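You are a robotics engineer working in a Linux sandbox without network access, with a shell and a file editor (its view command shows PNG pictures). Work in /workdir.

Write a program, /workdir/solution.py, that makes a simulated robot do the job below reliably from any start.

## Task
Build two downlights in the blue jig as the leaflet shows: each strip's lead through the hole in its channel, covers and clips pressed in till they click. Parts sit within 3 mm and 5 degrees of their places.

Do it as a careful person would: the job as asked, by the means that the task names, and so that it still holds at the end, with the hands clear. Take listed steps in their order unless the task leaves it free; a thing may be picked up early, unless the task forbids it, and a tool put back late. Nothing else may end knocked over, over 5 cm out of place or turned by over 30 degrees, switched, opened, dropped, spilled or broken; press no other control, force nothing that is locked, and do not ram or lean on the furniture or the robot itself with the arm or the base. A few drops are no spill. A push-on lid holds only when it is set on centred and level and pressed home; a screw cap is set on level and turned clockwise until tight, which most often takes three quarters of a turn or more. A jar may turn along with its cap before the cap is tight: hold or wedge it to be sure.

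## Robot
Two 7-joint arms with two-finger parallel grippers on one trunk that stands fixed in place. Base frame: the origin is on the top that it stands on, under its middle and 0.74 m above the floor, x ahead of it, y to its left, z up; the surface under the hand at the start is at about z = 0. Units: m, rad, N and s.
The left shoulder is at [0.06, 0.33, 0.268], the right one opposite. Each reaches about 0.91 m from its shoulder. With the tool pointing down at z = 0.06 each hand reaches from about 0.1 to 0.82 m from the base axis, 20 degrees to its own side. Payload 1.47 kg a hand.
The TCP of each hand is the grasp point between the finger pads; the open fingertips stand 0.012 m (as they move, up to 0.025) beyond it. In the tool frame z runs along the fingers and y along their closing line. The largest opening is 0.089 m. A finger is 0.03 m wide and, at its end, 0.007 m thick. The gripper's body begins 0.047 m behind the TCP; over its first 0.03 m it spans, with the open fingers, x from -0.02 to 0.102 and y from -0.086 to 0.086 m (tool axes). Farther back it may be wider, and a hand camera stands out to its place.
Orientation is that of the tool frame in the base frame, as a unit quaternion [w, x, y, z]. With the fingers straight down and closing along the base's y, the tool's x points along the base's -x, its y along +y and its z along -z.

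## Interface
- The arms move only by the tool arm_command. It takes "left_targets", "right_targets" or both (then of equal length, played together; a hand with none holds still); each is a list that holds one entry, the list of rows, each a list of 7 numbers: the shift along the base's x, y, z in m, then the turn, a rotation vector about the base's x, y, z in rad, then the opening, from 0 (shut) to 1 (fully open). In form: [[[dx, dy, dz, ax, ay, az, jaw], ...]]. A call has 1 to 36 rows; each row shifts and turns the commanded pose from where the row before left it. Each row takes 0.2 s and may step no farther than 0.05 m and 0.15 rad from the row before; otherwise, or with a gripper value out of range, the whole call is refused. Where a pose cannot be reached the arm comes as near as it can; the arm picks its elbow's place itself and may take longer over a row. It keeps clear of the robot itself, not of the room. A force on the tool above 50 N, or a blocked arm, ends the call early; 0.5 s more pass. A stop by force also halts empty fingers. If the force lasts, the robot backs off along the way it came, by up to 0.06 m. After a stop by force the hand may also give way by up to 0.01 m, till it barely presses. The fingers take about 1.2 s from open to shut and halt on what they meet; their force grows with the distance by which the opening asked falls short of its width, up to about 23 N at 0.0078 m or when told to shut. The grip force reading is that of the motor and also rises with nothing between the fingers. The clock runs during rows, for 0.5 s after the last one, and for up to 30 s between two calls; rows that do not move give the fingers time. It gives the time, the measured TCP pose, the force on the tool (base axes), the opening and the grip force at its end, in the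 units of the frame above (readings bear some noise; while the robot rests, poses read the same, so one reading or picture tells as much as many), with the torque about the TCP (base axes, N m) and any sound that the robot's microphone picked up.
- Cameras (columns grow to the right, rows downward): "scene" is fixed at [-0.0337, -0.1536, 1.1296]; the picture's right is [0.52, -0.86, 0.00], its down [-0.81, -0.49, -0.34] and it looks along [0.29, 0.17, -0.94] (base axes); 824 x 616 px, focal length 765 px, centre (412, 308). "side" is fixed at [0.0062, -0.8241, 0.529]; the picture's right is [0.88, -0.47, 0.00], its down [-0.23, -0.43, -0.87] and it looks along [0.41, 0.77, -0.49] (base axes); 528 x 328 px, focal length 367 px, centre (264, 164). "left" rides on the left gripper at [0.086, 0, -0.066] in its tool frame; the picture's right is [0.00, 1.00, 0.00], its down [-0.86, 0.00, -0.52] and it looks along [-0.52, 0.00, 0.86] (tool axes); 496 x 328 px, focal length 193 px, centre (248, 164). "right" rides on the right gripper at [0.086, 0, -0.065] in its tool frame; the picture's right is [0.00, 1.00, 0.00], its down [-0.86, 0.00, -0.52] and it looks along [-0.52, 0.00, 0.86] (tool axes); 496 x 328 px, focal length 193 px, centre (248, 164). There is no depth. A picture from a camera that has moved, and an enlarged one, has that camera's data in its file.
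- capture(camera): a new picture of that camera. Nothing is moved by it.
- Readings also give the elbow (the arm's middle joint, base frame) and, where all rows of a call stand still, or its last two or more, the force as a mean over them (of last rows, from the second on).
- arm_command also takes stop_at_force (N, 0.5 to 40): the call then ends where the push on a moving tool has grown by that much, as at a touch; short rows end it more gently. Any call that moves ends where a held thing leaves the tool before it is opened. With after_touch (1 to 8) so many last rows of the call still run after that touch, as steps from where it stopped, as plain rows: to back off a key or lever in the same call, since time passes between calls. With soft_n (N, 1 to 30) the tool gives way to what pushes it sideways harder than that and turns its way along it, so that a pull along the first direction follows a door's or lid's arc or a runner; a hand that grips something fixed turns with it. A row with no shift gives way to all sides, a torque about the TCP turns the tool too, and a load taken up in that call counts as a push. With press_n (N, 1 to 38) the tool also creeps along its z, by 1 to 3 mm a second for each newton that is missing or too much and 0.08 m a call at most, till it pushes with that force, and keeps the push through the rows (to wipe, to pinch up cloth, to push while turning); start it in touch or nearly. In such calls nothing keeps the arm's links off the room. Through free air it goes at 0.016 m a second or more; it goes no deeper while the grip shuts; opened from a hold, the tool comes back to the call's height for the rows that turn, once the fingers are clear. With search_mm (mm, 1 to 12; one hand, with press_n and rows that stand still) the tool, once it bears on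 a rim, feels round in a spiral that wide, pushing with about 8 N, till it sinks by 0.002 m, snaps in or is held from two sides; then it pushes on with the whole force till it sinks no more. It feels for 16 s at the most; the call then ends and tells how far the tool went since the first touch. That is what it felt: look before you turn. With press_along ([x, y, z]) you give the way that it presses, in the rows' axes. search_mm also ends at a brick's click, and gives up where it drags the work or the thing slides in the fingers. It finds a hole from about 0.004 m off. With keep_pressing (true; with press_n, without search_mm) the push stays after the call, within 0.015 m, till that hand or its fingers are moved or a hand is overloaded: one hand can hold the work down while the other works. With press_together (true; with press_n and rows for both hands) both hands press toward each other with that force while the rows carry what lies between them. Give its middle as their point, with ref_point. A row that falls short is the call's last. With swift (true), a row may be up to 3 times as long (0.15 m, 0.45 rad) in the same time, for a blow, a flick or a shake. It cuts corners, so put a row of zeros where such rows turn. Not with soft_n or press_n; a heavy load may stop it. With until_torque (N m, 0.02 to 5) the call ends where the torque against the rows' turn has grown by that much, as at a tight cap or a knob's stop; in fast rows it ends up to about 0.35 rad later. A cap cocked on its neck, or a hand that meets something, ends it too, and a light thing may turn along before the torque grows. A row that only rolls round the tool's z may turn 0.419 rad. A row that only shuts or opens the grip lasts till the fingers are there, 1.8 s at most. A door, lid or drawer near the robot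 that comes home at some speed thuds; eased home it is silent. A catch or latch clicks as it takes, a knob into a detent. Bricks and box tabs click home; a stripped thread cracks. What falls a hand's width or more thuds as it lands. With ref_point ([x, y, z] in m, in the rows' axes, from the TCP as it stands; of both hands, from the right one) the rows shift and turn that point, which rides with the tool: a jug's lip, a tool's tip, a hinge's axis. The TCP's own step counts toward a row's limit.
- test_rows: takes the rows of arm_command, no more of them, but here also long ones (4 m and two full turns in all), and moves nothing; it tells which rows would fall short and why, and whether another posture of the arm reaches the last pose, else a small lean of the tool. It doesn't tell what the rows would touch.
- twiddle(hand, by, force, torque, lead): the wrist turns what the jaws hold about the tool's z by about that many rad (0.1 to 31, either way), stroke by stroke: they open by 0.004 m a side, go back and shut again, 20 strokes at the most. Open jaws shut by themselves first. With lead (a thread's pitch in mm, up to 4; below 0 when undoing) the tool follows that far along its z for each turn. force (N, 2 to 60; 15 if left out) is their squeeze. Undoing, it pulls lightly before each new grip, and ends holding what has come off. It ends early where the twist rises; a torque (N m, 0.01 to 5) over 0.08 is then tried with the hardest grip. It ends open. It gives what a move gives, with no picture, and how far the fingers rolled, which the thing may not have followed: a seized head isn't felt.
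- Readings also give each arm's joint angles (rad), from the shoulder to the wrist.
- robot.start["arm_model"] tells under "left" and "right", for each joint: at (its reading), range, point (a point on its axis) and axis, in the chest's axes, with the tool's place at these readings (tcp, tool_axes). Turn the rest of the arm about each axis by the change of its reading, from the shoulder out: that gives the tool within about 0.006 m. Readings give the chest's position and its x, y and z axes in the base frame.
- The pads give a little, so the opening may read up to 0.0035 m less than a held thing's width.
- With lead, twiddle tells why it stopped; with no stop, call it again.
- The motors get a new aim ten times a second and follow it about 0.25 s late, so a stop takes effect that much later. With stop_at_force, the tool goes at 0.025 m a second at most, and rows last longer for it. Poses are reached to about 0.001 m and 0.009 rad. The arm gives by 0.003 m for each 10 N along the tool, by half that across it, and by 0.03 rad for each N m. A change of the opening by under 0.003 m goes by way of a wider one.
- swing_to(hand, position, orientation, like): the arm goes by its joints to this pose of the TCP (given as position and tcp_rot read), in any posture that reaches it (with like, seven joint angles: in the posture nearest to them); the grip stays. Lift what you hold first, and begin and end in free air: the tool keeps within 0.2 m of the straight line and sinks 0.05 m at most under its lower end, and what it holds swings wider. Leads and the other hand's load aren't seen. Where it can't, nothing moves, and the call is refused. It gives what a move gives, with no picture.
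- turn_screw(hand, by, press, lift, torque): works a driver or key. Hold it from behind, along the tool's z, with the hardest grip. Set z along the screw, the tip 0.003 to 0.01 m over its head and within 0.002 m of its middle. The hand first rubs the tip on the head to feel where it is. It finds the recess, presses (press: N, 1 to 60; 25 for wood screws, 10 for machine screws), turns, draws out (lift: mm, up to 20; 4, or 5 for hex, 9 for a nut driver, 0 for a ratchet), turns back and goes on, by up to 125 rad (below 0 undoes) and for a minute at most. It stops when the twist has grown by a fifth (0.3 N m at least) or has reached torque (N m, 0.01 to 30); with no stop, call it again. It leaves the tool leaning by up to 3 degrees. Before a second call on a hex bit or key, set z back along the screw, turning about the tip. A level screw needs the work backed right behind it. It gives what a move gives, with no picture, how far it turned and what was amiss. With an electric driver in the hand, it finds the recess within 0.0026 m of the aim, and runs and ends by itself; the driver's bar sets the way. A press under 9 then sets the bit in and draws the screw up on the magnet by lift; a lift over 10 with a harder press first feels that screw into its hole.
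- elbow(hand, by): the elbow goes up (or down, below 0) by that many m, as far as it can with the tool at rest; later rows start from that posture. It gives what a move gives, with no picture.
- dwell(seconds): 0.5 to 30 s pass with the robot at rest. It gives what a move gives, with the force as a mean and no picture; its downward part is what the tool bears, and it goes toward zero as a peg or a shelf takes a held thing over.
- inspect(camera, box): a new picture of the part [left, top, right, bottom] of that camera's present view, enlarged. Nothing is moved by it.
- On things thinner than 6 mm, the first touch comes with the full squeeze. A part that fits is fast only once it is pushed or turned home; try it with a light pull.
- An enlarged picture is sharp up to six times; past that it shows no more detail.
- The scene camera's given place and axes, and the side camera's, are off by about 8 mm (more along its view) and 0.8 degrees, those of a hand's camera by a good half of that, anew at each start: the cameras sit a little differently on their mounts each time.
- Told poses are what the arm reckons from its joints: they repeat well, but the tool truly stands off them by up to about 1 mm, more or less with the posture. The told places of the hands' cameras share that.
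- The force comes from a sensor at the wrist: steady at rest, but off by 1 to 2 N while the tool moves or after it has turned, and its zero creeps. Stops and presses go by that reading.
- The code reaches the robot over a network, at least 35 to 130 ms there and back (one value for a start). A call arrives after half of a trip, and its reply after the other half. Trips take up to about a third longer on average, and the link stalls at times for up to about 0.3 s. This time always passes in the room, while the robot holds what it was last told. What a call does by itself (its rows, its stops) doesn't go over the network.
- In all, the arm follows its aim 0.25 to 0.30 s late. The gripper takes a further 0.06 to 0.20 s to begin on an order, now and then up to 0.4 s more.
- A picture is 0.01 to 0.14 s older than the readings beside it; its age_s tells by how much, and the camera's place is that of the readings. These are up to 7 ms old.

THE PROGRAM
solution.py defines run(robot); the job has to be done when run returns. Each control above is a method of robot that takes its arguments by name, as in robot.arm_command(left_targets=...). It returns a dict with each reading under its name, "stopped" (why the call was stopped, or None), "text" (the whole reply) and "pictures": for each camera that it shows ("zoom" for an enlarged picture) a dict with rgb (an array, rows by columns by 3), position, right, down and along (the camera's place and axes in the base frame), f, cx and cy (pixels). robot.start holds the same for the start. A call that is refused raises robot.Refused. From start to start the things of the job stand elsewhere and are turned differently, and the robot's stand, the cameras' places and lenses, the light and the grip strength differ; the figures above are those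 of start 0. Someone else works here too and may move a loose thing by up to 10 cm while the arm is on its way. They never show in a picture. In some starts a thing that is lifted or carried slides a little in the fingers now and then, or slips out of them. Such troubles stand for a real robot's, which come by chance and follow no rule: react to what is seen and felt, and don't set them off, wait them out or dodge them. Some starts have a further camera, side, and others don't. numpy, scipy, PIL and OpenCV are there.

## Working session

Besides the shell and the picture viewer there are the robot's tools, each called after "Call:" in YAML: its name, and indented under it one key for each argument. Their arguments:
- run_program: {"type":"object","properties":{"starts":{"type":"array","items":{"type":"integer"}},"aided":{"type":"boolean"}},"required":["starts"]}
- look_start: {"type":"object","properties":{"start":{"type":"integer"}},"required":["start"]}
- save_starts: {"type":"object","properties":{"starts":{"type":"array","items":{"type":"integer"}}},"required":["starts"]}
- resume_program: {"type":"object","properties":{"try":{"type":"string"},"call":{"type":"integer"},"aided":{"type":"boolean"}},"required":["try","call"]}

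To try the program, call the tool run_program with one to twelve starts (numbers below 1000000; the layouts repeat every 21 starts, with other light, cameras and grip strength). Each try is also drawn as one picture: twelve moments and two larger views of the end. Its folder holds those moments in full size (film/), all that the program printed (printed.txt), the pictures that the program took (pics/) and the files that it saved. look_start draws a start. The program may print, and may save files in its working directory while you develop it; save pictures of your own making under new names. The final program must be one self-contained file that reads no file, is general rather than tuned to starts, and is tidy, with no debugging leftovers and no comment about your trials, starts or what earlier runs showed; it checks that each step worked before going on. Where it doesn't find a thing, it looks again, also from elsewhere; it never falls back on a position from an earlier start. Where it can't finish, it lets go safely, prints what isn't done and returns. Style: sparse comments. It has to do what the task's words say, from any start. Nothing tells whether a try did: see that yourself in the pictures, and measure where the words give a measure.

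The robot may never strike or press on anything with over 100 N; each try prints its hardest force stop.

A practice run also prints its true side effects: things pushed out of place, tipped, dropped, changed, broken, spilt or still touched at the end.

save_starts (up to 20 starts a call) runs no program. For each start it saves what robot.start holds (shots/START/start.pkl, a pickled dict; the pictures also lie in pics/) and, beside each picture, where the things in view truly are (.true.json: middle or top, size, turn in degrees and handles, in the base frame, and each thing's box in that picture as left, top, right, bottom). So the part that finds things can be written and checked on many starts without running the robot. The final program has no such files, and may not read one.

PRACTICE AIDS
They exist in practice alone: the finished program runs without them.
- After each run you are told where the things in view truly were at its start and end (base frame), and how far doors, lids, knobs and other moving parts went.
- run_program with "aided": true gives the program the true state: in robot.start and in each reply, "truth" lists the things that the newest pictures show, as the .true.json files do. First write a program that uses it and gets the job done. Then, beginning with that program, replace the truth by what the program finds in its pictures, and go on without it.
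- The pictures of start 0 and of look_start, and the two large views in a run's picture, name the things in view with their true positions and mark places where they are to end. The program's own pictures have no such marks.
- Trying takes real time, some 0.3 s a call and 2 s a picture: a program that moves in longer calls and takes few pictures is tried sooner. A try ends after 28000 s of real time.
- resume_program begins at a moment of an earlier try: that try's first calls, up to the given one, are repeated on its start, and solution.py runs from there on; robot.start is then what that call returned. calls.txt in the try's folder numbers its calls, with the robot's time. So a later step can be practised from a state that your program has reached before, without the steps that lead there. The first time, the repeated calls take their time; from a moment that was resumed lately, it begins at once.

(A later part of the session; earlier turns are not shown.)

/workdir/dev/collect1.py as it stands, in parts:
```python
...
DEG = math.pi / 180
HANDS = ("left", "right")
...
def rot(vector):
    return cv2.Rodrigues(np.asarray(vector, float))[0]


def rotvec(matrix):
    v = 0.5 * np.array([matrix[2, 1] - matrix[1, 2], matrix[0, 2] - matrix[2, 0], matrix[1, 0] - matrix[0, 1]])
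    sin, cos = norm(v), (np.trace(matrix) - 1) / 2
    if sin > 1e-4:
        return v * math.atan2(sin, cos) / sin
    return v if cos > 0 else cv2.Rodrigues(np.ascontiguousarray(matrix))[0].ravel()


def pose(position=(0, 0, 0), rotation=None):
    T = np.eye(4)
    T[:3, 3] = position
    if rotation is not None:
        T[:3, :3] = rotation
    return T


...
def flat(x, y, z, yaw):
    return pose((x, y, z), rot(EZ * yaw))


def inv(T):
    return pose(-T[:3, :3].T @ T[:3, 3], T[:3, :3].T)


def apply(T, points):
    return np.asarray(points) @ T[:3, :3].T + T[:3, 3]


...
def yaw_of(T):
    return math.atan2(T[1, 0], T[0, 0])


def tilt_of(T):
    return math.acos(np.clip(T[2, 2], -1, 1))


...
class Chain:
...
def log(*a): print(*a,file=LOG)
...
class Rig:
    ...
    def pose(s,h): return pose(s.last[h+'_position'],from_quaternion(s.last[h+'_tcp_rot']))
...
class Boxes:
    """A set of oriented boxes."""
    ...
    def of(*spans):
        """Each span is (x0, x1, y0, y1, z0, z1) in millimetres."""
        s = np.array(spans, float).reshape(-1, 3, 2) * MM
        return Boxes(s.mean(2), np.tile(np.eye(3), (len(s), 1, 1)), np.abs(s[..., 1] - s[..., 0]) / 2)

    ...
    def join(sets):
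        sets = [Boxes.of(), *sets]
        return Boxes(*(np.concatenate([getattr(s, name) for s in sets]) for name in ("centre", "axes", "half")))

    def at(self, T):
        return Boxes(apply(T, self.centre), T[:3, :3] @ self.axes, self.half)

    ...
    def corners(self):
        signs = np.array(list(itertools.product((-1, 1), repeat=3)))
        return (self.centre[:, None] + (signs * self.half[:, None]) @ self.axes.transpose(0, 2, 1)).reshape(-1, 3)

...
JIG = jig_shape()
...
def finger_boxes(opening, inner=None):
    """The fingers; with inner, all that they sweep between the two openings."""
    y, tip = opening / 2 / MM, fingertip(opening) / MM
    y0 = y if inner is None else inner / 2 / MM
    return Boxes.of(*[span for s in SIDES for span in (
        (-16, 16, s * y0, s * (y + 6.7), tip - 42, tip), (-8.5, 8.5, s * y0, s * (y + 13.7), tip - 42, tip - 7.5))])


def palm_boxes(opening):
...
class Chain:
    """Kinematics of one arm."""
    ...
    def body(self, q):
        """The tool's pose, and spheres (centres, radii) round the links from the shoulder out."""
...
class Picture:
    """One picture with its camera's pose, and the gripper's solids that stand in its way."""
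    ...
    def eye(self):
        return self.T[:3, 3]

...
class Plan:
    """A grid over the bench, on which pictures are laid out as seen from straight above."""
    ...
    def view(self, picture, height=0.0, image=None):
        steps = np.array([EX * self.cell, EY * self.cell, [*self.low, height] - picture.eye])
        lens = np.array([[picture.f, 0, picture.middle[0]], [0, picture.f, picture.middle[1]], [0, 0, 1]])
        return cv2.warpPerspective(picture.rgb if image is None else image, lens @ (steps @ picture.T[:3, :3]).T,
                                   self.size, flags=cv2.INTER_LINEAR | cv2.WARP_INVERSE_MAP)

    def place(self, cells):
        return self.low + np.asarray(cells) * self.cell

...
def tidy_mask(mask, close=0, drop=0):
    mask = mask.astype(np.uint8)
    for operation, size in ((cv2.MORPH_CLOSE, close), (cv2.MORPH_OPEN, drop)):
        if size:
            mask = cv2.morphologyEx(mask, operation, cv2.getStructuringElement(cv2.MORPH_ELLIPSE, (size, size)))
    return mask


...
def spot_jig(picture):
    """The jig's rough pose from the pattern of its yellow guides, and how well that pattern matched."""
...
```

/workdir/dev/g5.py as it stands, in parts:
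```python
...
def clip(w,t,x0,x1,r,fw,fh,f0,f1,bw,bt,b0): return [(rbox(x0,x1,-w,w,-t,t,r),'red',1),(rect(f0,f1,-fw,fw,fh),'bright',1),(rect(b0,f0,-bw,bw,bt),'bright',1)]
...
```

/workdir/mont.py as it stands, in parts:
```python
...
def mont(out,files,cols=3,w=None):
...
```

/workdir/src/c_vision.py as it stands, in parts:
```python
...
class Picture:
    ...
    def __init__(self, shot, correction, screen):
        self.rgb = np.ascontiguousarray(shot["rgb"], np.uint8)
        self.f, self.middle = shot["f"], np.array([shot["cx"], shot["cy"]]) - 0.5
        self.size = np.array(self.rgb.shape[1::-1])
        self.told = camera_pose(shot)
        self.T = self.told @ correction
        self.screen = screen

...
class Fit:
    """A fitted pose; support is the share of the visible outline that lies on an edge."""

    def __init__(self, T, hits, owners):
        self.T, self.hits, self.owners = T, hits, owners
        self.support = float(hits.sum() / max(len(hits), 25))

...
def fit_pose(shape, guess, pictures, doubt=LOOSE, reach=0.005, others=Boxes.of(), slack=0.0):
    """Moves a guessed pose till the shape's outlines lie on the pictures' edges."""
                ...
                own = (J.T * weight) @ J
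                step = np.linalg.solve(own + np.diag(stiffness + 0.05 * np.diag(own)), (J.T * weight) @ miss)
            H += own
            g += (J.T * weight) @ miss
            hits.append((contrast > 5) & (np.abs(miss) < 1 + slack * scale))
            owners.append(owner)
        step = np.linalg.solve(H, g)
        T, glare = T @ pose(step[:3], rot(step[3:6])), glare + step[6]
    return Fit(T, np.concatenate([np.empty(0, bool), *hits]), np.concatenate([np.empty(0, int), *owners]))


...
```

```bash
cd /workdir && sed -n 45,100p dev/kin0.py; grep -n -i "stop\|blocked\|force" runs/005_start33/log.txt runs/005_start38/log.txt | cut -c1-330 | head -20; ls runs/005_start33 runs/005_start33/film; cat mont.py truth.py
```

```text
A=np.array
MOUNT=pose([0.0865,0,-0.0655],np.array([[0,1,0],[-0.8557,0,-0.5175],[-0.5175,0,0.8557]]).T)
LOG=open('log.txt','w',buffering=1)
def log(*a): print(*a,file=LOG)
def tip(w): return 0.120098-0.15+math.sqrt(0.055**2-(w/2-0.008997)**2)
class Rig:
    def __init__(s,robot):
        s.r=robot; s.last=robot.start; s.jaw={'left':1,'right':1}
        s.cmd={h:s.pose(h) for h in s.jaw}; s.ch={h:Chain(robot.start,h) for h in HANDS}
    def pose(s,h): return pose(s.last[h+'_position'],from_quaternion(s.last[h+'_tcp_rot']))
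    def rep(s,tag,h,T):
        r=s.last; P=s.pose(h)
        log(tag,h,np.round(T[:3,3],4),'err',np.round((P[:3,3]-T[:3,3])*1000,1),round(apart(P,T)[1],4),'t',r['time_s'],np.round(r[h+'_joint angles'],2),r[h+'_wrist_force'],r[h+'_gripper_width'],r['stopped'] or '',{k:v for k,v in r.items() if k not in s.r.start and 'allow' not in k} or '')
    def rows(s,h,rows,**k):
        for i in range(0,len(rows),36):
            r=s.r.arm_command(**{h+'_targets':[[[float(x) for x in w] for w in rows[i:i+36]]]},**k); s.last=r
            if r['stopped']: break
        return r
    def move(s,h,T,jaw=None,v=0.03,w=0.14,still=0,**k):
        T0=s.cmd[h]
        if jaw is not None: s.jaw[h]=jaw
        d=T[:3,3]-T0[:3,3]; rv=rotvec(T[:3,:3]@T0[:3,:3].T)
        n=int(max(1,np.ceil(max(norm(d)/v,norm(rv)/w))))
        r=s.rows(h,[[*(d/n),*(rv/n),s.jaw[h]]]*n+[[0]*6+[s.jaw[h]]]*still,**k)
        s.cmd[h]=T; s.rep('move',h,T)
        if r['stopped'] or apart(s.pose(h),T)[0]>0.01 or 'press_n' in k: s.cmd[h]=s.pose(h)
        return r
    def swing(s,h,T,seed=None):
        c=s.ch[h]; q=c.solve(T,c.seed(T) if seed is None else seed,0.7 if seed is None else 0)
        if q is None: log('noik',h,T[:3,3]); return False
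        log('want',np.round(q,2))
        try: s.last=s.r.swing_to(hand=h,position=T[:3,3].tolist(),orientation=to_quaternion(T[:3,:3]),like=np.clip(q,c.low,c.high).tolist())
        except s.r.Refused as e: log('REFUSED',e); return False
        s.cmd[h]=T; s.rep('swing',h,T); return True
    def grip(s,h,j):
        s.jaw[h]=j; r=s.rows(h,[[0]*6+[j]]); log('grip',round(j,4),r[h+'_gripper_width'],r[h+'_grip_force'],r['time_s'],r[h+'_wrist_force']); return r
    def look(s,h,name,t,az,el,dist,zooms,roll=0):
        # camera stands at azimuth az, el from the vertical
        C=flat(*t,az*DEG)@turn(EY,el*DEG)@pose([0,0,dist],np.array([[0,-1,0],[-1,0,0],[0,0,-1.]]).T)@turn(EZ,roll*DEG)
        T=C@inv(MOUNT)
        if not s.swing(h,T): return
        s.move(h,T,still=2)
        for z in zooms: s.snap(h,f'{name}_z{z}',t,z)
    def snap(s,h,name,t=None,zoom=1):
        if zoom==1: r=s.r.capture(camera=h); p=r['pictures'][h]
        else:
            q=apply(inv(s.pose(h)@MOUNT),t); u=248+192.9*q[0]/q[2]; v=164+192.9*q[1]/q[2]
            w,hh=248/zoom,164/zoom; u=np.clip(u,w,496-w); v=np.clip(v,hh,328-hh)
            r=s.r.inspect(camera=h,box=[float(u-w),float(v-hh),float(u+w),float(v+hh)]); p=r['pictures']['zoom']
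        cv2.imwrite(name+'.png',p['rgb'][...,::-1]); pickle.dump(dict(p,truth=r.get('truth'),last={k:v for k,v in s.last.items() if k!='pictures'},hand=h),open(name+'.pkl','wb'))
        return p
runs/005_start33/log.txt:3:swing left [0.2853 0.1401 0.2792] err [6.6 7.9 2.7] 0.0444 t 9.4 [ 0.73 -1.13  0.03  2.87 -0.16  0.9   0.32] [2.0, 2.9, 0.9] 0.0888 stopped (left hand): the arm was blocked (forearm on something outside); the commanded pose is now the measured one {'the left forearm leant on something, up to 65 N': '',
runs/005_start33/log.txt:8:swing left [ 0.3486 -0.0017  0.17  ] err [ 0.2 -0.4 -0.3] 0.0109 t 13.1 [ 0.8  -0.03  0.05  2.25  0.01  0.92  1.9 ] [1.8, 2.5, 0.3] 0.0888  {'hardest press of base, trunk or arm so far': '51 N', 'stops so far': 1}
runs/005_start33/log.txt:9:swing left [0.3181 0.096  0.1937] err [ 0.2 -0.1 -0.2] 0.0043 t 15.9 [ 0.83 -0.55  0.04  2.74 -0.38  0.75  1.11] [2.2, 2.8, 1.0] 0.0888  {'hardest press of base, trunk or arm so far': '51 N', 'stops so far': 1}
runs/005_start33/log.txt:10:swing left [ 0.3181 -0.164   0.1937] err [0.7 0.9 0.7] 0.0031 t 19.4 [ 1.17  0.23  0.03  1.91 -0.45  0.91  1.47] [2.1, 2.8, 0.8] 0.0888  {'hardest press of base, trunk or arm so far': '51 N', 'stops so far': 1}
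runs/005_start33/log.txt:11:swing left [ 0.4196 -0.1891  0.2728] err [ 0.  -0.2  0.4] 0.0106 t 23.8 [ 0.94  0.6   0.04  1.08 -0.02  1.47 -0.07] [2.1, 2.6, 0.6] 0.0888  {'hardest press of base, trunk or arm so far': '51 N', 'stops so far': 1}
runs/005_start33/log.txt:12:swing left [ 0.2973 -0.0807  0.1528] err [0.1 0.5 0.4] 0.0048 t 26.9 [ 0.98  0.1   0.07  2.14 -0.01  0.9  -1.13] [1.3, 0.8, 0.5] 0.0888  {'hardest press of base, trunk or arm so far': '51 N', 'stops so far': 1}
runs/005_start33/log.txt:13:swing left [ 0.2601 -0.0743  0.2591] err [ 0.1 -0.4  0.2] 0.0066 t 29.3 [ 0.94 -0.08  0.08  2.05  0.21  1.18 -1.68] [0.4, 0.7, 0.1] 0.0888  {'hardest press of base, trunk or arm so far': '51 N', 'stops so far': 1}
runs/005_start33/log.txt:14:swing left [0.2137 0.1171 0.2792] err [ -1.1 -32.   14.8] 0.5524 t 34.5 [ 1.11 -0.95  0.07  2.68 -0.22  1.13  0.26] [1.8, 2.8, 0.7] 0.0888 stopped (left hand): the arm was blocked (forearm on something outside); the commanded pose is now the measured one {'the left forearm leant on something, up to 95
runs/005_start33/log.txt:15:swing left [0.2599 0.33   0.2792] err [ -41.1 -235.4   15.3] 0.9207 t 37.5 [ 0.99 -0.98  0.13  2.69 -0.14  1.12  0.19] [1.9, 2.4, 0.5] 0.0888 stopped (left hand): the arm was blocked; the commanded pose is now the measured one {'the left forearm leant on something, up to 37 N': '', 'hardest press of b
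runs/005_start33/log.txt:16:swing left [0.184  0.5222 0.2792] err [0.5 0.2 0.2] 0.0022 t 42.1 [-1.37 -1.37 -0.04  2.9   0.4   1.28 -0.97] [2.1, 2.7, 0.5] 0.0888  {'hardest press of base, trunk or arm so far': '90 N', 'stops so far': 3}
runs/005_start33/log.txt:17:swing left [0.4609 0.5311 0.2792] err [-260.2    3.6    7.7] 0.2333 t 44.5 [-1.27 -1.26 -0.04  2.86  0.39  1.2  -0.91] [1.6, 1.0, 0.4] 0.0888 stopped (left hand): the force on the tool passed its limit at 50 N (the readings are from after the stop); the commanded pose is now the measured one {'hardest
runs/005_start33/log.txt:18:swing left [0.4599 0.3205 0.2792] err [-249.9  213.4    7.8] 0.4602 t 46.7 [-1.21 -1.24 -0.03  2.85  0.37  1.17 -0.86] [1.9, 2.3, 0.6] 0.0888 stopped (left hand): the force on the tool passed its limit at 50 N (the readings are from after the stop); the commanded pose is now the measured one {'hardest
runs/005_start33/log.txt:19:swing left [0.461  0.1096 0.2792] err [-0.4 -1.  -0.1] 0.0011 t 50.8 [ 0.51 -0.4   0.04  2.49 -0.28  0.55  0.5 ] [1.9, 2.9, 0.7] 0.0888  {'hardest press of base, trunk or arm so far': '90 N', 'stops so far': '5, the hardest at 50 N'}
runs/005_start33/log.txt:20:swing left [0.33 0.46 0.36] err [-0.3  0.4 -0.3] 0.0044 t 54.0 [-0.43 -0.6  -0.01  2.2  -0.    1.54 -0.1 ] [2.1, 2.9, 0.4] 0.0888  {'hardest press of base, trunk or arm so far': '90 N', 'stops so far': '5, the hardest at 50 N'}
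runs/005_start33/log.txt:21:swing right [ 0.3486 -0.0663  0.17  ] err [ 0.2 -0.1 -0.1] 0.0127 t 56.8 [ 0.7  -0.18  0.04  2.41  0.02  0.92  1.77] [1.6, -0.9, -0.1] 0.0888  {'hardest press of base, trunk or arm so far': '90 N', 'stops so far': '5, the hardest at 50 N'}
runs/005_start33/log.txt:22:swing right [ 0.3181 -0.164   0.1937] err [-0.   0.2 -0.6] 0.0046 t 59.7 [ 0.7  -0.78  0.    2.88 -0.34  0.78  0.91] [1.7, -0.9, -0.4] 0.0888  {'hardest press of base, trunk or arm so far': '90 N', 'stops so far': '5, the hardest at 50 N'}
runs/005_start33/log.txt:23:swing right [0.3181 0.096  0.1937] err [-0.1 -0.9 -0.1] 0.0013 t 63.2 [ 1.05  0.03  0.09  2.17 -0.46  0.84  1.44] [1.8, -0.9, -0.1] 0.0888  {'hardest press of base, trunk or arm so far': '90 N', 'stops so far': '5, the hardest at 50 N'}
runs/005_start33/log.txt:24:swing right [0.4196 0.1211 0.2728] err [0.1 0.2 0.6] 0.009 t 67.7 [ 0.85  0.36  0.06  1.45 -0.02  1.34 -0.13] [1.4, -0.5, -0.5] 0.0888  {'hardest press of base, trunk or arm so far': '90 N', 'stops so far': '5, the hardest at 50 N'}
runs/005_start33/log.txt:25:swing right [0.2973 0.0127 0.1528] err [ 0.2 -0.2  0.1] 0.0017 t 70.7 [ 0.9  -0.08  0.07  2.36  0.01  0.86 -1.23] [0.8, -0.3, 0.0] 0.0888  {'hardest press of base, trunk or arm so far': '90 N', 'stops so far': '5, the hardest at 50 N'}
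runs/005_start33/log.txt:26:swing right [0.2601 0.0063 0.2591] err [-0.   0.1  0.3] 0.0076 t 73.2 [ 0.93 -0.27  0.    2.24  0.21  1.2  -1.77] [0.6, -0.2, -0.1] 0.0888  {'hardest press of base, trunk or arm so far': '90 N', 'stops so far': '5, the hardest at 50 N'}
runs/005_start33:
calls.txt
data.pkl
film
film.png
log.txt
pics
printed.txt
solution.py

runs/005_start33/film:
00_0s.png
01_7s.png
02_19s.png
03_25s.png
04_36s.png
05_42s.png
06_54s.png
07_60s.png
08_73s.png
09_79s.png
10_91s.png
11_96s.png
import cv2,sys,numpy as np,os
def mont(out,files,cols=3,w=None):
    ims=[]
    for f in files:
        im=cv2.imread(f) if isinstance(f,str) else f.copy()
        if im is None: print('missing',f); continue
        if w: im=cv2.resize(im,(w,int(im.shape[0]*w/im.shape[1])),interpolation=cv2.INTER_AREA if w<im.shape[1] else cv2.INTER_CUBIC)
        if isinstance(f,str): cv2.putText(im,os.path.basename(f)[:-4],(4,14),0,0.45,(0,255,255),1)
        ims.append(im)
    H=max(i.shape[0] for i in ims); W=max(i.shape[1] for i in ims)
    rows=(len(ims)+cols-1)//cols; M=np.zeros((rows*H,cols*W,3),'u1')
    for k,i in enumerate(ims): M[k//cols*H:k//cols*H+i.shape[0],k%cols*W:k%cols*W+i.shape[1]]=i
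    cv2.imwrite(out,M)
if __name__=='__main__':
    mont(sys.argv[1],sys.argv[4:],int(sys.argv[2]),int(sys.argv[3]) or None)
import json,glob,numpy as np
def truth(i):
    out={}
    for f in glob.glob(f'/workdir/shots/{i}/pics/*.true.json'):
        for t in json.load(open(f))['things']: out[(t['name'],tuple(t['centre']))]=t
    return list(out.values())
if __name__=='__main__':
    other={}
    for i in range(20):
        T=truth(i); s=''
        for t in T:
            c=t['centre']; n=t['name'].split()[-1]
            r=np.hypot(c[0]-.06,abs(c[1])-.33); r0=np.hypot(c[0],c[1])
            if n not in('housing','strip','reflector','cover','clip'): other.setdefault(t['name'],[]).append((i,t)); continue
            if t['tilt']!=(90 if n=='clip' else 0) or (n=='clip' and c[2]>.006): s+=f" {n}[t{t['tilt']} z{c[2]}]"
            if r<.19: s+=f" {n}(r{r:.3f} {c[0]},{c[1]},{t['yaw']:.0f})"
            if r0<.15 or c[0]>.56: s+=f" {n}<{c[0]},{c[1]}>"
        print(i,len(T),s)
    for k,v in other.items(): print(k,len(v),v[0])
```

View /workdir/start0/pics/000_scene.png

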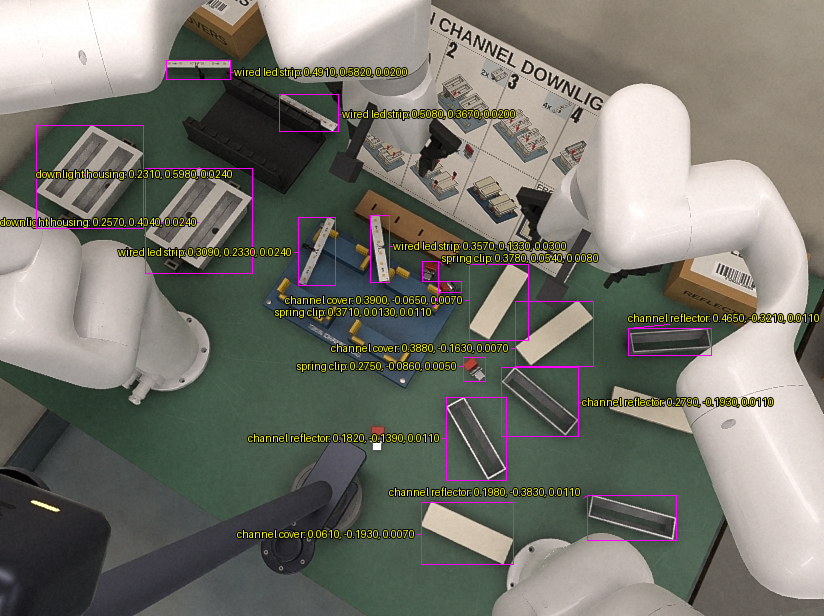

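```bash
cd /workdir && for s in 21 23 25 26 27 28 30 32 33 36 37 38; do echo "== $s: $(grep -c 'stopped' runs/005_start$s/log.txt) stops; $(grep -c 'leant' runs/005_start$s/log.txt) leans; $(grep -c REFUSED runs/005_start$s/log.txt) refused"; done; grep -h "stopped\|leant" runs/005_start38/log.txt | cut -c1-420; grep -h REFUSED runs/005_*/log.txt | cut -c1-250 | head; cat runs/005_start33/printed.txt | tail -5 | cut -c1-500
```

```text
== 21: 0 stops; 0 leans; 3 refused
== 23: 1 stops; 1 leans; 3 refused
== 25: 0 stops; 0 leans; 3 refused
== 26: 0 stops; 0 leans; 3 refused
== 27: 0 stops; 0 leans; 3 refused
== 28: 1 stops; 1 leans; 3 refused
== 30: 0 stops; 0 leans; 3 refused
== 32: 0 stops; 0 leans; 3 refused
== 33: 5 stops; 3 leans; 3 refused
== 36: 0 stops; 0 leans; 3 refused
== 37: 0 stops; 0 leans; 3 refused
== 38: 5 stops; 3 leans; 3 refused
swing left [0.2853 0.1401 0.2792] err [7.6 7.8 3. ] 0.0415 t 10.6 [ 0.68 -1.13  0.06  2.87 -0.1   0.89  0.27] [-0.5, -0.1, -0.3] 0.0889 stopped (left hand): the arm was blocked (forearm on something outside); the commanded pose is now the measured one {'the left forearm leant on something, up to 79 N': '', 'hardest press of base, trunk or arm so far': '66 N', 'stops so far': 1, 'stopped (left hand)': 'the arm was blo
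swing left [0.2137 0.1171 0.2792] err [ -7.8 -47.2  10.6] 0.5936 t 34.3 [ 1.22 -0.89  0.01  2.66 -0.27  1.12  0.3 ] [0.3, -0.2, 0.2] 0.0889 stopped (left hand): the arm was blocked (forearm on something outside); the commanded pose is now the measured one {'the left forearm leant on something, up to 96 N': '', 'hardest press of base, trunk or arm so far': '94 N', 'stops so far': 2, 'stopped (left hand)': 'the arm was
swing left [0.2599 0.33   0.2792] err [ -37.2 -238.7   14.4] 0.9247 t 37.6 [ 1.03 -0.95  0.08  2.68 -0.17  1.12  0.21] [0.3, 0.1, 0.2] 0.0889 stopped (left hand): the arm was blocked (forearm on something outside); the commanded pose is now the measured one {'the left forearm leant on something, up to 50 N': '', 'hardest press of base, trunk or arm so far': '94 N', 'stops so far': 3, 'stopped (left hand)': 'the arm w
swing left [0.4609 0.5311 0.2792] err [-260.4    3.2    7.8] 0.2302 t 44.9 [-1.27 -1.26 -0.04  2.86  0.39  1.21 -0.91] [-0.9, -2.6, 0.0] 0.0889 stopped (left hand): the force on the tool passed its limit at 50 N (the readings are from after the stop); the commanded pose is now the measured one {'hardest press of base, trunk or arm so far': '94 N', 'stops so far': '4, the hardest at 50 N', 'stopped (left hand)': 'the 
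swing left [0.4599 0.3205 0.2792] err [-252.6  212.9    8.1] 0.46 t 47.3 [-1.23 -1.25 -0.03  2.85  0.38  1.18 -0.87] [0.1, -0.4, 0.4] 0.0889 stopped (left hand): the force on the tool passed its limit at 50 N (the readings are from after the stop); the commanded pose is now the measured one {'hardest press of base, trunk or arm so far': '94 N', 'stops so far': '5, the hardest at 50 N', 'stopped (left hand)': 'the for
REFUSED [-1.43 -1.46 -0.01  2.91  0.45  1.39 -1.01] it found no way there; nothing moved
REFUSED [-1.55 -1.45  0.05  2.9   0.53  1.45 -1.11] it found no way there; nothing moved
REFUSED [-1.14 -1.49 -0.16  2.93  0.21  1.29 -0.77] it found no way there; nothing moved
REFUSED [-1.43 -1.46 -0.01  2.91  0.45  1.39 -1.02] it found no way there; nothing moved
REFUSED [-1.56 -1.46  0.05  2.9   0.53  1.45 -1.11] it found no way there; nothing moved
REFUSED [-1.14 -1.49 -0.16  2.93  0.21  1.3  -0.77] it found no way there; nothing moved
REFUSED [-1.43 -1.46 -0.01  2.91  0.45  1.39 -1.01] it found no way there; nothing moved
REFUSED [-1.55 -1.45  0.05  2.9   0.53  1.44 -1.11] it found no way there; nothing moved
REFUSED [-1.14 -1.49 -0.16  2.93  0.21  1.29 -0.77] it found no way there; nothing moved
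REFUSED [-1.43 -1.46 -0.01  2.91  0.45  1.39 -1.01] it found no way there; nothing moved
REAL 126 57
```

View /workdir/runs/005_start33/film.png

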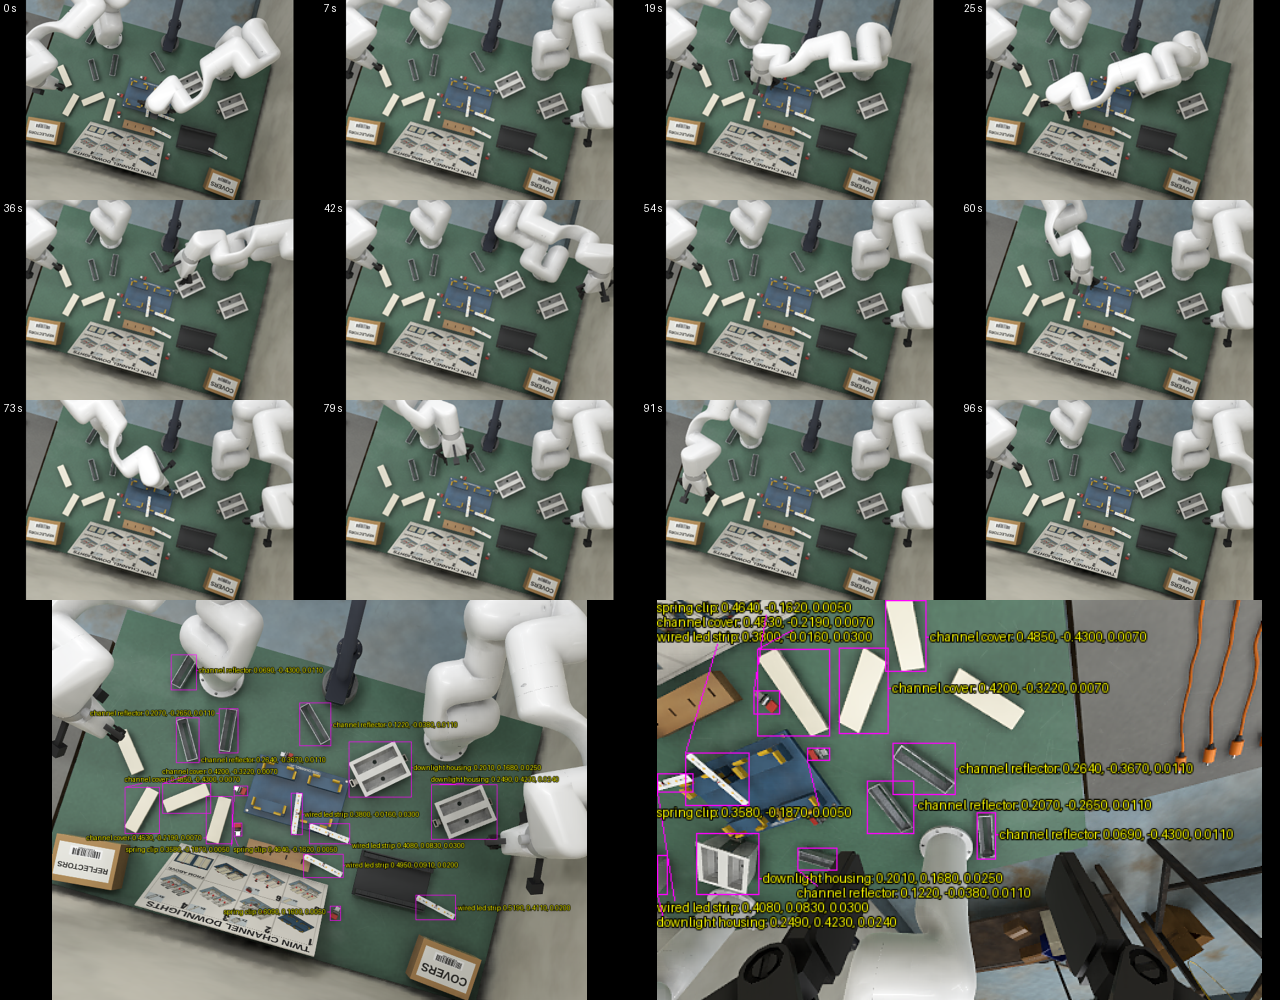

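```bash
cd /workdir && cat > dev/lib.py <<'E'
import glob,pickle,sys,time
sys.path.insert(0,'/workdir')
for _f in sorted(glob.glob('/workdir/src/*.py')): exec(compile(open(_f).read(),_f,'exec'))
from mont import mont
from truth import truth
np.set_printoptions(precision=4,suppress=True,linewidth=170)
def START(i): return pickle.load(open(f'/workdir/shots/{i}/start.pkl','rb'))
def DATA(s): return pickle.load(open(f'/workdir/runs/005_start{s}/data.pkl','rb'))
S5=[21,23,25,26,27,28,30,32,33,36,37,38]
E
grep -h "stopped" runs/005_start23/log.txt runs/005_start28/log.txt | cut -c1-300
cat > /tmp/a.py <<'E'
exec(open('/workdir/dev/lib.py').read())
import re
for s in (23,28,33,38):
    ch=Chain(START(s%21),'left'); D=DATA(s); J,sc=spot_jig(Picture(D[0]['shot'],np.eye(4),Boxes.of()))
    print(s,'jig',J[:2,3],yaw_of(J)/DEG)
    for l in open(f'runs/005_start{s}/log.txt'):
        if 'stopped' in l:
            q=np.array(re.search(r' t [\d.]+ \[(.*?)\]',l).group(1).split(),float)
            T,c,r=ch.body(q); k=np.argmax(c[:,1]+r); pc=Boxes.join([palm_boxes(.089),finger_boxes(.089)]).at(T).corners(); j=np.argmax(pc[:,1])
            print('  sphere',k,c[k]+[0,r[k],0],'palm',pc[j], 'in jig',apply(inv(J),c[k]+[0,r[k],0]),apply(inv(J),pc[j]))
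E
python3 /tmp/a.py
```

```text
swing left [0.2599 0.33   0.2792] err [ -37.9 -201.8   -0.3] 0.4137 t 38.7 [ 1.12 -1.24  0.05  2.88 -0.34  1.11  0.82] [0.1, 0.5, 1.2] 0.0888 stopped (left hand): the arm was blocked; the commanded pose is now the measured one {'the left forearm leant on something, up to 47 N': '', 'hardest press of
swing left [0.2599 0.33   0.2792] err [ -37.7 -201.3    1. ] 0.4152 t 37.5 [ 1.12 -1.24  0.05  2.88 -0.34  1.12  0.82] [0.3, -0.6, 1.0] 0.0888 stopped (left hand): the arm was blocked (forearm on something outside); the commanded pose is now the measured one {'the left forearm leant on something, up
23 jig [0.33  0.022] 0.0
  sphere 6 [0.017  0.6545 0.4165] palm [0.2013 0.2289 0.3531] in jig [-0.313   0.6325  0.4165] [-0.1287  0.2069  0.3531]
28 jig [0.332 0.018] -1.0
  sphere 6 [0.0171 0.6544 0.4166] palm [0.201  0.23   0.3527] in jig [-0.3259  0.6308  0.4166] [-0.1347  0.2097  0.3527]
33 jig [ 0.33  -0.034] -1.0
  sphere 6 [-0.0676  0.6076  0.4427] palm [0.2781 0.2493 0.3568] in jig [-0.4087  0.6346  0.4427] [-0.0568  0.2823  0.3568]
  sphere 6 [0.0374 0.6052 0.4857] palm [0.1832 0.17   0.431 ] in jig [-0.3037  0.634   0.4857] [-0.1504  0.2014  0.431 ]
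  sphere 6 [0.0064 0.6023 0.4832] palm [0.1867 0.1778 0.4318] in jig [-0.3347  0.6305  0.4832] [-0.147   0.2093  0.4318]
  sphere 16 [0.1212 0.5449 0.432 ] palm [0.1564 0.6082 0.3267] in jig [-0.2189  0.5751  0.432 ] [-0.1848  0.6391  0.3267]
  sphere 16 [0.1328 0.545  0.4351] palm [0.1676 0.6084 0.3297] in jig [-0.2073  0.5755  0.4351] [-0.1736  0.6395  0.3297]
38 jig [ 0.286 -0.03 ] 0.0
  sphere 6 [-0.0787  0.5988  0.4448] palm [0.2799 0.2502 0.3566] in jig [-0.3647  0.6288  0.4448] [-0.0061  0.2802  0.3566]
  sphere 6 [0.0681 0.5975 0.4938] palm [0.1829 0.1543 0.4269] in jig [-0.2179  0.6275  0.4938] [-0.1031  0.1843  0.4269]
  sphere 6 [0.0198 0.6018 0.4862] palm [0.1938 0.1759 0.4299] in jig [-0.2662  0.6318  0.4862] [-0.0922  0.2059  0.4299]
  sphere 16 [0.1215 0.5441 0.431 ] palm [0.1569 0.6064 0.3247] in jig [-0.1645  0.5741  0.431 ] [-0.1291  0.6364  0.3247]
  sphere 16 [0.1295 0.544  0.4361] palm [0.1643 0.6079 0.3311] in jig [-0.1565  0.574   0.4361] [-0.1217  0.6379  0.3311]
```

```bash
cd /workdir
python3 - <<'E'
import re
s=open('/workdir/src/c_vision.py').read()
s=s.replace('''    def __init__(self, T, hits, owners):
        self.T, self.hits, self.owners = T, hits, owners''','''    def __init__(self, T, firmness, hits, owners):
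        self.T, self.firmness, self.hits, self.owners = T, firmness, hits, owners''')
s=s.replace("return Fit(T, np.concatenate","return Fit(T, H[:6, :6], np.concatenate")
open('/workdir/src/c_vision.py','w').write(s)
E
cat > /tmp/a.py <<'E'
exec(open('/workdir/dev/lib.py').read())
def screen(d): return Boxes.join([palm_boxes(.089),finger_boxes(.089)]).at(d['tool'])
def solve2(told,fits,free=False):
    roots=[np.linalg.cholesky(f.firmness).T/np.sqrt(len(f.hits)) for f in fits]
    first=told[0]@fits[0].S
    def unpack(x): return pose(x[:3],rot(x[3:6])), flat(*x[6:8],0,x[8])@(pose([0,0,x[9]],rot([x[10],x[11],0])) if free else np.eye(4))
    def misses(x):
        m,j=unpack(x); o=[]
        for t,f,r in zip(told,fits,roots):
            e=inv(t@m@f.S)@j; o.append(r@np.r_[e[:3,3],rotvec(e[:3,:3])])
        return np.ravel(o)
    n=12 if free else 9
    x=np.zeros(n); x[6:9]=[*first[:2,3],yaw_of(first)]
    for _ in range(4):
        J=np.column_stack([(misses(x+d)-misses(x))/1e-5 for d in np.eye(n)*1e-5]); x-=np.linalg.lstsq(J,misses(x),rcond=None)[0]
    return *unpack(x), np.sqrt((misses(x)**2).sum()/len(told))
CAL={}
for s in S5:
    D=DATA(s); J0,sc=spot_jig(Picture(D[0]['shot'],np.eye(4),Boxes.of())); CAL[s]={}
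    for h in HANDS:
        ds=[d for d in D if d['hand']==h and d['tag']=='cal']; M=np.eye(4); J=J0
        for it in range(2):
            ps=[Picture(d['shot'],M,screen(d)) for d in ds]; fs=[fit_pose(JIG,J,[p],reach=0.012 if it==0 else 0.002) for p in ps]
            for p,f in zip(ps,fs): f.S=inv(p.T)@f.T
            ok=[i for i,f in enumerate(fs) if f.support>0.7]
            M,J,e=solve2([ps[i].told for i in ok],[fs[i] for i in ok])
            if it==0: n0=len(ok)
        M2,J2,e2=solve2([ps[i].told for i in ok],[fs[i] for i in ok],True)
        CAL[s][h]=M; CAL[s]['jig'+h]=J
        print(s,h[0],n0,len(ok),len(ds),(M[:3,3]*1000).round(1),(rotvec(M[:3,:3])/DEG).round(2),'jig',(J[:2,3]*1000).round(1),round(yaw_of(J)/DEG,2),'e',round(e,2),'| free',((M2[:3,3]-M[:3,3])*1000).round(1),round(J2[2,3]*1000,1),round(tilt_of(J2)/DEG,2),round(e2,2))
pickle.dump(CAL,open('dev/cal5.pkl','wb'))
E
time python3 /tmp/a.py
```

```text
21 l 6 6 6 [ 1.5  0.2 -1. ] [0.36 0.01 0.36] jig [278.7 119.4] -0.05 e 0.24 | free [ 0.1 -0.4  1. ] -1.0 0.13 0.18
21 r 5 5 5 [-0.8  1.9  0.5] [ 0.37 -0.36  0.64] jig [279.8 119.7] -0.1 e 0.19 | free [ 0.  -0.4  0.6] -0.6 0.08 0.17
23 l 5 6 6 [-1.8  1.1 -8.9] [-0.17  0.23  0.03] jig [328.8  20.8] 0.05 e 0.26 | free [ 0.  -0.4  1.4] -1.5 0.09 0.15
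23 r 4 6 6 [  1.3   1.3 -12. ] [-0.01 -0.2  -0.23] jig [328.6  19.4] 0.1 e 0.31 | free [-0.1 -0.4  1. ] -1.1 0.14 0.26
25 l 6 6 6 [ 2.4 -1.4  3.4] [-0.18 -0.3   0.02] jig [331.3 169.8] 0.01 e 0.22 | free [-0.  -0.1  0.4] -0.5 0.07 0.21
25 r 5 5 5 [-2.3  1.8  4.3] [ 0.3  -0.46 -0.11] jig [330.4 171.1] -0.02 e 0.24 | free [ 0.2 -0.2  0.7] -0.8 0.22 0.17
26 l 6 6 6 [-5.1  1.4 -2.6] [ 0.4   0.09 -0.5 ] jig [331.3 169.6] 0.02 e 0.24 | free [ 0.2 -0.2  0.6] -0.6 0.15 0.21
26 r 5 5 5 [-0.6 -0.4 -0.8] [ 0.1  -0.02 -0.17] jig [330.5 170.7] -0.03 e 0.21 | free [ 0.2 -0.2  0.5] -0.5 0.17 0.17
27 l 6 6 6 [0.3 0.2 8.6] [ 0.22 -0.48 -0.15] jig [279.8  67.9] -0.11 e 0.28 | free [-0.  -0.4  1.3] -1.4 0.07 0.18
27 r 5 6 6 [ 6.4 -2.3 -3.8] [ 0.03 -0.23  0.42] jig [279.8  69.5] -0.08 e 0.2 | free [-0.2 -0.3  0.9] -1.0 0.09 0.13
28 l 6 6 6 [-1.5 -0.2  0.7] [-0.41 -0.08 -0.22] jig [330.7  20.5] -0.12 e 0.19 | free [-0.  -0.2  0.4] -0.5 0.1 0.17
28 r 6 6 6 [-2.6 -1.7  1.4] [-0.42  0.1   0.55] jig [329.1  20.4] 0.01 e 0.22 | free [ 0.1 -0.1  0.2] -0.2 0.18 0.19
30 l 6 6 6 [ 0.5 -1.9 -7. ] [-0.22 -0.4   0.03] jig [279.1 119.6] -0.04 e 0.19 | free [ 0.  -0.1  0.3] -0.3 0.04 0.19
30 r 4 5 5 [-2.3  0.8 -7.7] [-0.14 -0.29 -0.01] jig [279.9 119.6] 0.0 e 0.26 | free [ 0.  -1.   1.4] -1.5 0.05 0.17
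32 l 5 6 6 [-0.2  5.9  5. ] [-0.29  0.43  0.1 ] jig [331.2  70.7] 0.0 e 0.25 | free [ 0.  -0.3  0.9] -1.0 0.03 0.2
32 r 2 6 6 [ 4.9  3.4 -1.5] [-0.28  0.03 -0.25] jig [329.9  70.5] 0.09 e 0.3 | free [-0.  -0.5  1.6] -1.8 0.03 0.17
33 l 6 6 6 [-0.5  0.2  0.4] [-0.22 -0.15 -0.29] jig [331.  -31.4] -0.0 e 0.33 | free [ 0.  -0.4  1.6] -1.7 0.06 0.23
33 r 5 6 6 [ 0.8 -2.4 -3.1] [-0.48  0.02 -0.23] jig [330.6 -29.6] 0.03 e 0.3 | free [-0.1 -0.5  1.6] -1.8 0.07 0.19
36 l 6 6 6 [-3.3  0.7 -3.6] [-0.31  0.08 -0.  ] jig [329.8 119.9] 0.04 e 0.28 | free [-0.  -0.  -0.2] 0.2 0.15 0.27
36 r 5 5 5 [-3.4 -2.7 -5.1] [-0.24  0.02  0.4 ] jig [330.  120.7] 0.05 e 0.28 | free [ 0.2 -0.4  0.5] -0.6 0.19 0.25
37 l 5 6 6 [-4.4  0.6 -8.5] [-0.11  0.19  0.35] jig [329.9  68.6] 0.05 e 0.32 | free [-0.  -0.3  1.4] -1.5 0.1 0.24
37 r 5 6 6 [ 2.6  5.1 -0.3] [-0.39 -0.42  0.21] jig [330.4  69.8] 0.01 e 0.24 | free [ 0.  -0.4  1.3] -1.4 0.05 0.13
38 l 6 6 6 [-0.5  4.8  1.2] [-0.04  0.18  0.22] jig [280.1 -29.1] -0.01 e 0.2 | free [ 0.1 -0.2  0.5] -0.5 0.08 0.18
38 r 5 6 6 [2.1 1.8 0.3] [-0.1   0.5   0.16] jig [280.1 -29.7] -0.03 e 0.35 | free [ 0.1 -0.3  1.1] -1.2 0.14 0.29
real	0m4.737s
user	0m4.716s
sys	0m0.101s
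```

```bash
cd /workdir && cat >> dev/lib.py <<'E'
def screen(d): return Boxes.join([palm_boxes(.089),finger_boxes(.089)]).at(d['tool'])
def stitched(s):
    CAL=pickle.load(open('/workdir/dev/cal5.pkl','rb'))[s]; D=[d for d in DATA(s) if d['tag']=='survey']; out=[]
    for i in range(0,len(D),4):
        t=[d['shot'] for d in D[i:i+4]]
        sh=dict(t[0],rgb=np.vstack([np.hstack([t[0]['rgb'],t[1]['rgb']]),np.hstack([t[2]['rgb'],t[3]['rgb']])]))
        p=Picture(sh,CAL[D[i]['hand']],screen(D[i])); p.d=D[i]; out.append(p)
    return out,CAL['jigleft']
E
cat > /tmp/a.py <<'E'
exec(open('/workdir/dev/lib.py').read())
ps,J=stitched(26)
D=[d for d in DATA(26) if d['tag']=='survey']
for d in D[:4]: print({k:v for k,v in d['shot'].items() if k!='rgb'})
mont('v/a.png',[p.rgb[...,::-1] for p in (ps[0],ps[4])],1,None)
E
python3 /tmp/a.py
```

```text
{'position': array([0.2504, 0.0998, 0.38  ]), 'right': array([-0.4287, -0.9034, -0.0014]), 'down': array([-0.9034,  0.4287, -0.0004]), 'along': array([ 0.0009,  0.001 , -1.    ]), 'f': 385.8, 'cx': 496.0, 'cy': 328.0, 'age_s': 0.019}
{'position': array([0.2504, 0.0998, 0.38  ]), 'right': array([-0.4287, -0.9034, -0.0014]), 'down': array([-0.9034,  0.4287, -0.0003]), 'along': array([ 0.0009,  0.001 , -1.    ]), 'f': 385.8, 'cx': 0.0, 'cy': 328.0, 'age_s': 0.036}
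{'position': array([0.2504, 0.0998, 0.38  ]), 'right': array([-0.4287, -0.9034, -0.0014]), 'down': array([-0.9034,  0.4287, -0.0003]), 'along': array([ 0.0009,  0.0011, -1.    ]), 'f': 385.8, 'cx': 496.0, 'cy': 0.0, 'age_s': 0.019}
{'position': array([0.2504, 0.0998, 0.38  ]), 'right': array([-0.4287, -0.9034, -0.0014]), 'down': array([-0.9034,  0.4287, -0.0003]), 'along': array([ 0.0009,  0.0011, -1.    ]), 'f': 385.8, 'cx': 0.0, 'cy': 0.0, 'age_s': 0.026}
```

View /workdir/v/a.png

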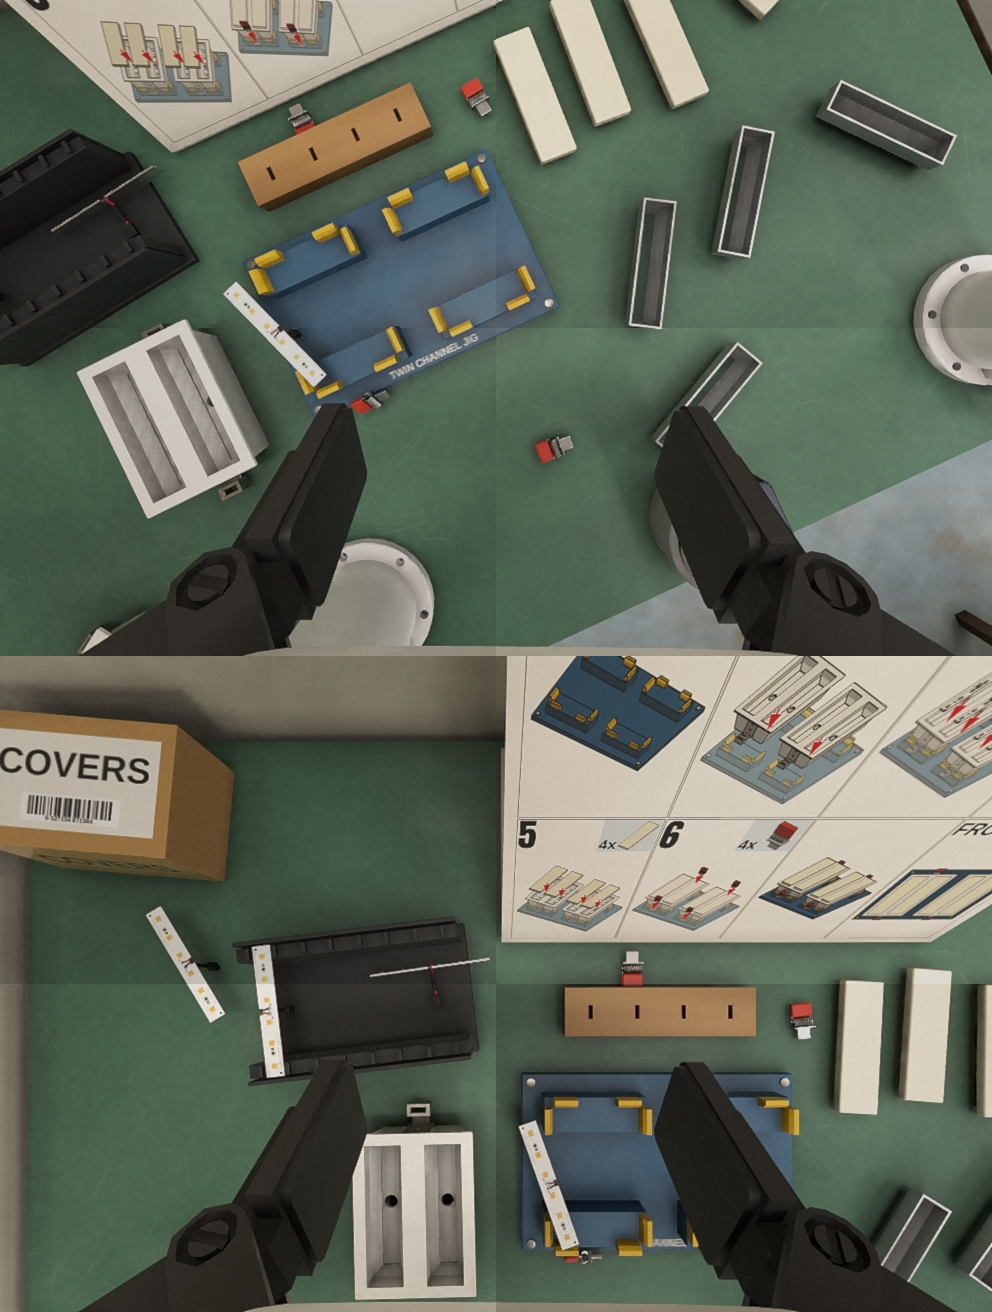

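```bash
cd /workdir && cat > /tmp/a.py <<'E'
exec(open('/workdir/dev/lib.py').read())
def matmask(rgb):
    r,g,b=cv2.split(cv2.blur(rgb,(5,5)).astype(np.float32))
    return ((g>1.2*r+3)&(g>1.03*b)).astype(np.uint8)
ims=[]
for s in S5:
    ps,J=stitched(s); pl=Plan((-0.15,-0.8),(0.95,0.95),0.004)
    m=sum(pl.view(p,0,matmask(p.rgb)).astype(int) for p in ps)
    ys,xs=np.nonzero(tidy_mask(m>0,0,7)); lo=pl.place([xs.min(),ys.min()]); hi=pl.place([xs.max(),ys.max()])
    st=START(s%21); sp=Picture(st['pictures']['scene'],np.eye(4),Boxes.of()); m0=tidy_mask(pl.view(sp,0,matmask(sp.rgb)),0,5); ys,xs=np.nonzero(m0); h0=pl.place([xs.max(),ys.max()])
    col=np.median(ps[0].rgb[matmask(ps[0].rgb)>0],0), np.median(ps[-1].rgb[matmask(ps[-1].rgb)>0],0),np.median(sp.rgb[matmask(sp.rgb)>0],0)
    print(s,lo-J[:2,3],hi-J[:2,3],'scene',h0-J[:2,3],*col)
    ims.append(cv2.cvtColor(np.clip(m*25+80*(m>0),0,255).astype('u1').T[::-1,::-1].copy(),cv2.COLOR_GRAY2BGR))
mont('v/a.png',ims,3,None)
E
python3 /tmp/a.py
```

```text
21 [-0.3847 -0.6194] [0.4113 0.6166] scene [0.4073 0.6286] [ 83. 110.  91.] [ 91. 119.  96.] [64. 83. 68.]
23 [-0.3828 -0.6208] [0.4092 0.6152] scene [0.4372 0.6272] [102. 130. 104.] [ 98. 132. 110.] [64. 86. 72.]
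25 [-0.3853 -0.6178] [0.4107 0.6182] scene [0.4027 0.5582] [ 91. 121. 101.] [ 87. 115.  97.] [65. 83. 67.]
26 [-0.3853 -0.6176] [0.4107 0.6144] scene [0.3987 0.6264] [ 79. 102.  81.] [ 98. 128. 103.] [74. 94. 77.]
27 [-0.3818 -0.6159] [0.4142 0.6161] scene [0.4062 0.6241] [ 90. 120. 102.] [101. 132. 112.] [62. 90. 78.]
28 [-0.3847 -0.6165] [0.4113 0.6195] scene [0.3993 0.5955] [ 87. 118.  98.] [ 92. 122. 102.] [ 76. 100.  82.]
30 [-0.3811 -0.6196] [0.4149 0.6164] scene [0.4229 0.6204] [75. 99. 80.] [ 94. 126. 106.] [71. 93. 79.]
32 [-0.3852 -0.6187] [0.4108 0.6133] scene [0.4108 0.6173] [ 99. 126. 100.] [71. 96. 79.] [63. 84. 70.]
33 [-0.385  -0.6166] [0.411  0.6194] scene [0.411  0.6074] [ 89. 121. 100.] [ 85. 116.  97.] [66. 87. 75.]
36 [-0.3838 -0.6199] [0.4122 0.6121] scene [0.4402 0.6321] [103. 133. 107.] [102. 134. 111.] [63. 88. 77.]
37 [-0.3839 -0.6166] [0.4121 0.6194] scene [0.4201 0.5914] [ 84. 113.  95.] [ 82. 107.  89.] [63. 81. 67.]
38 [-0.3821 -0.6189] [0.4139 0.6171] scene [0.3819 0.6211] [ 82. 113.  94.] [ 94. 121.  97.] [68. 86. 72.]
```

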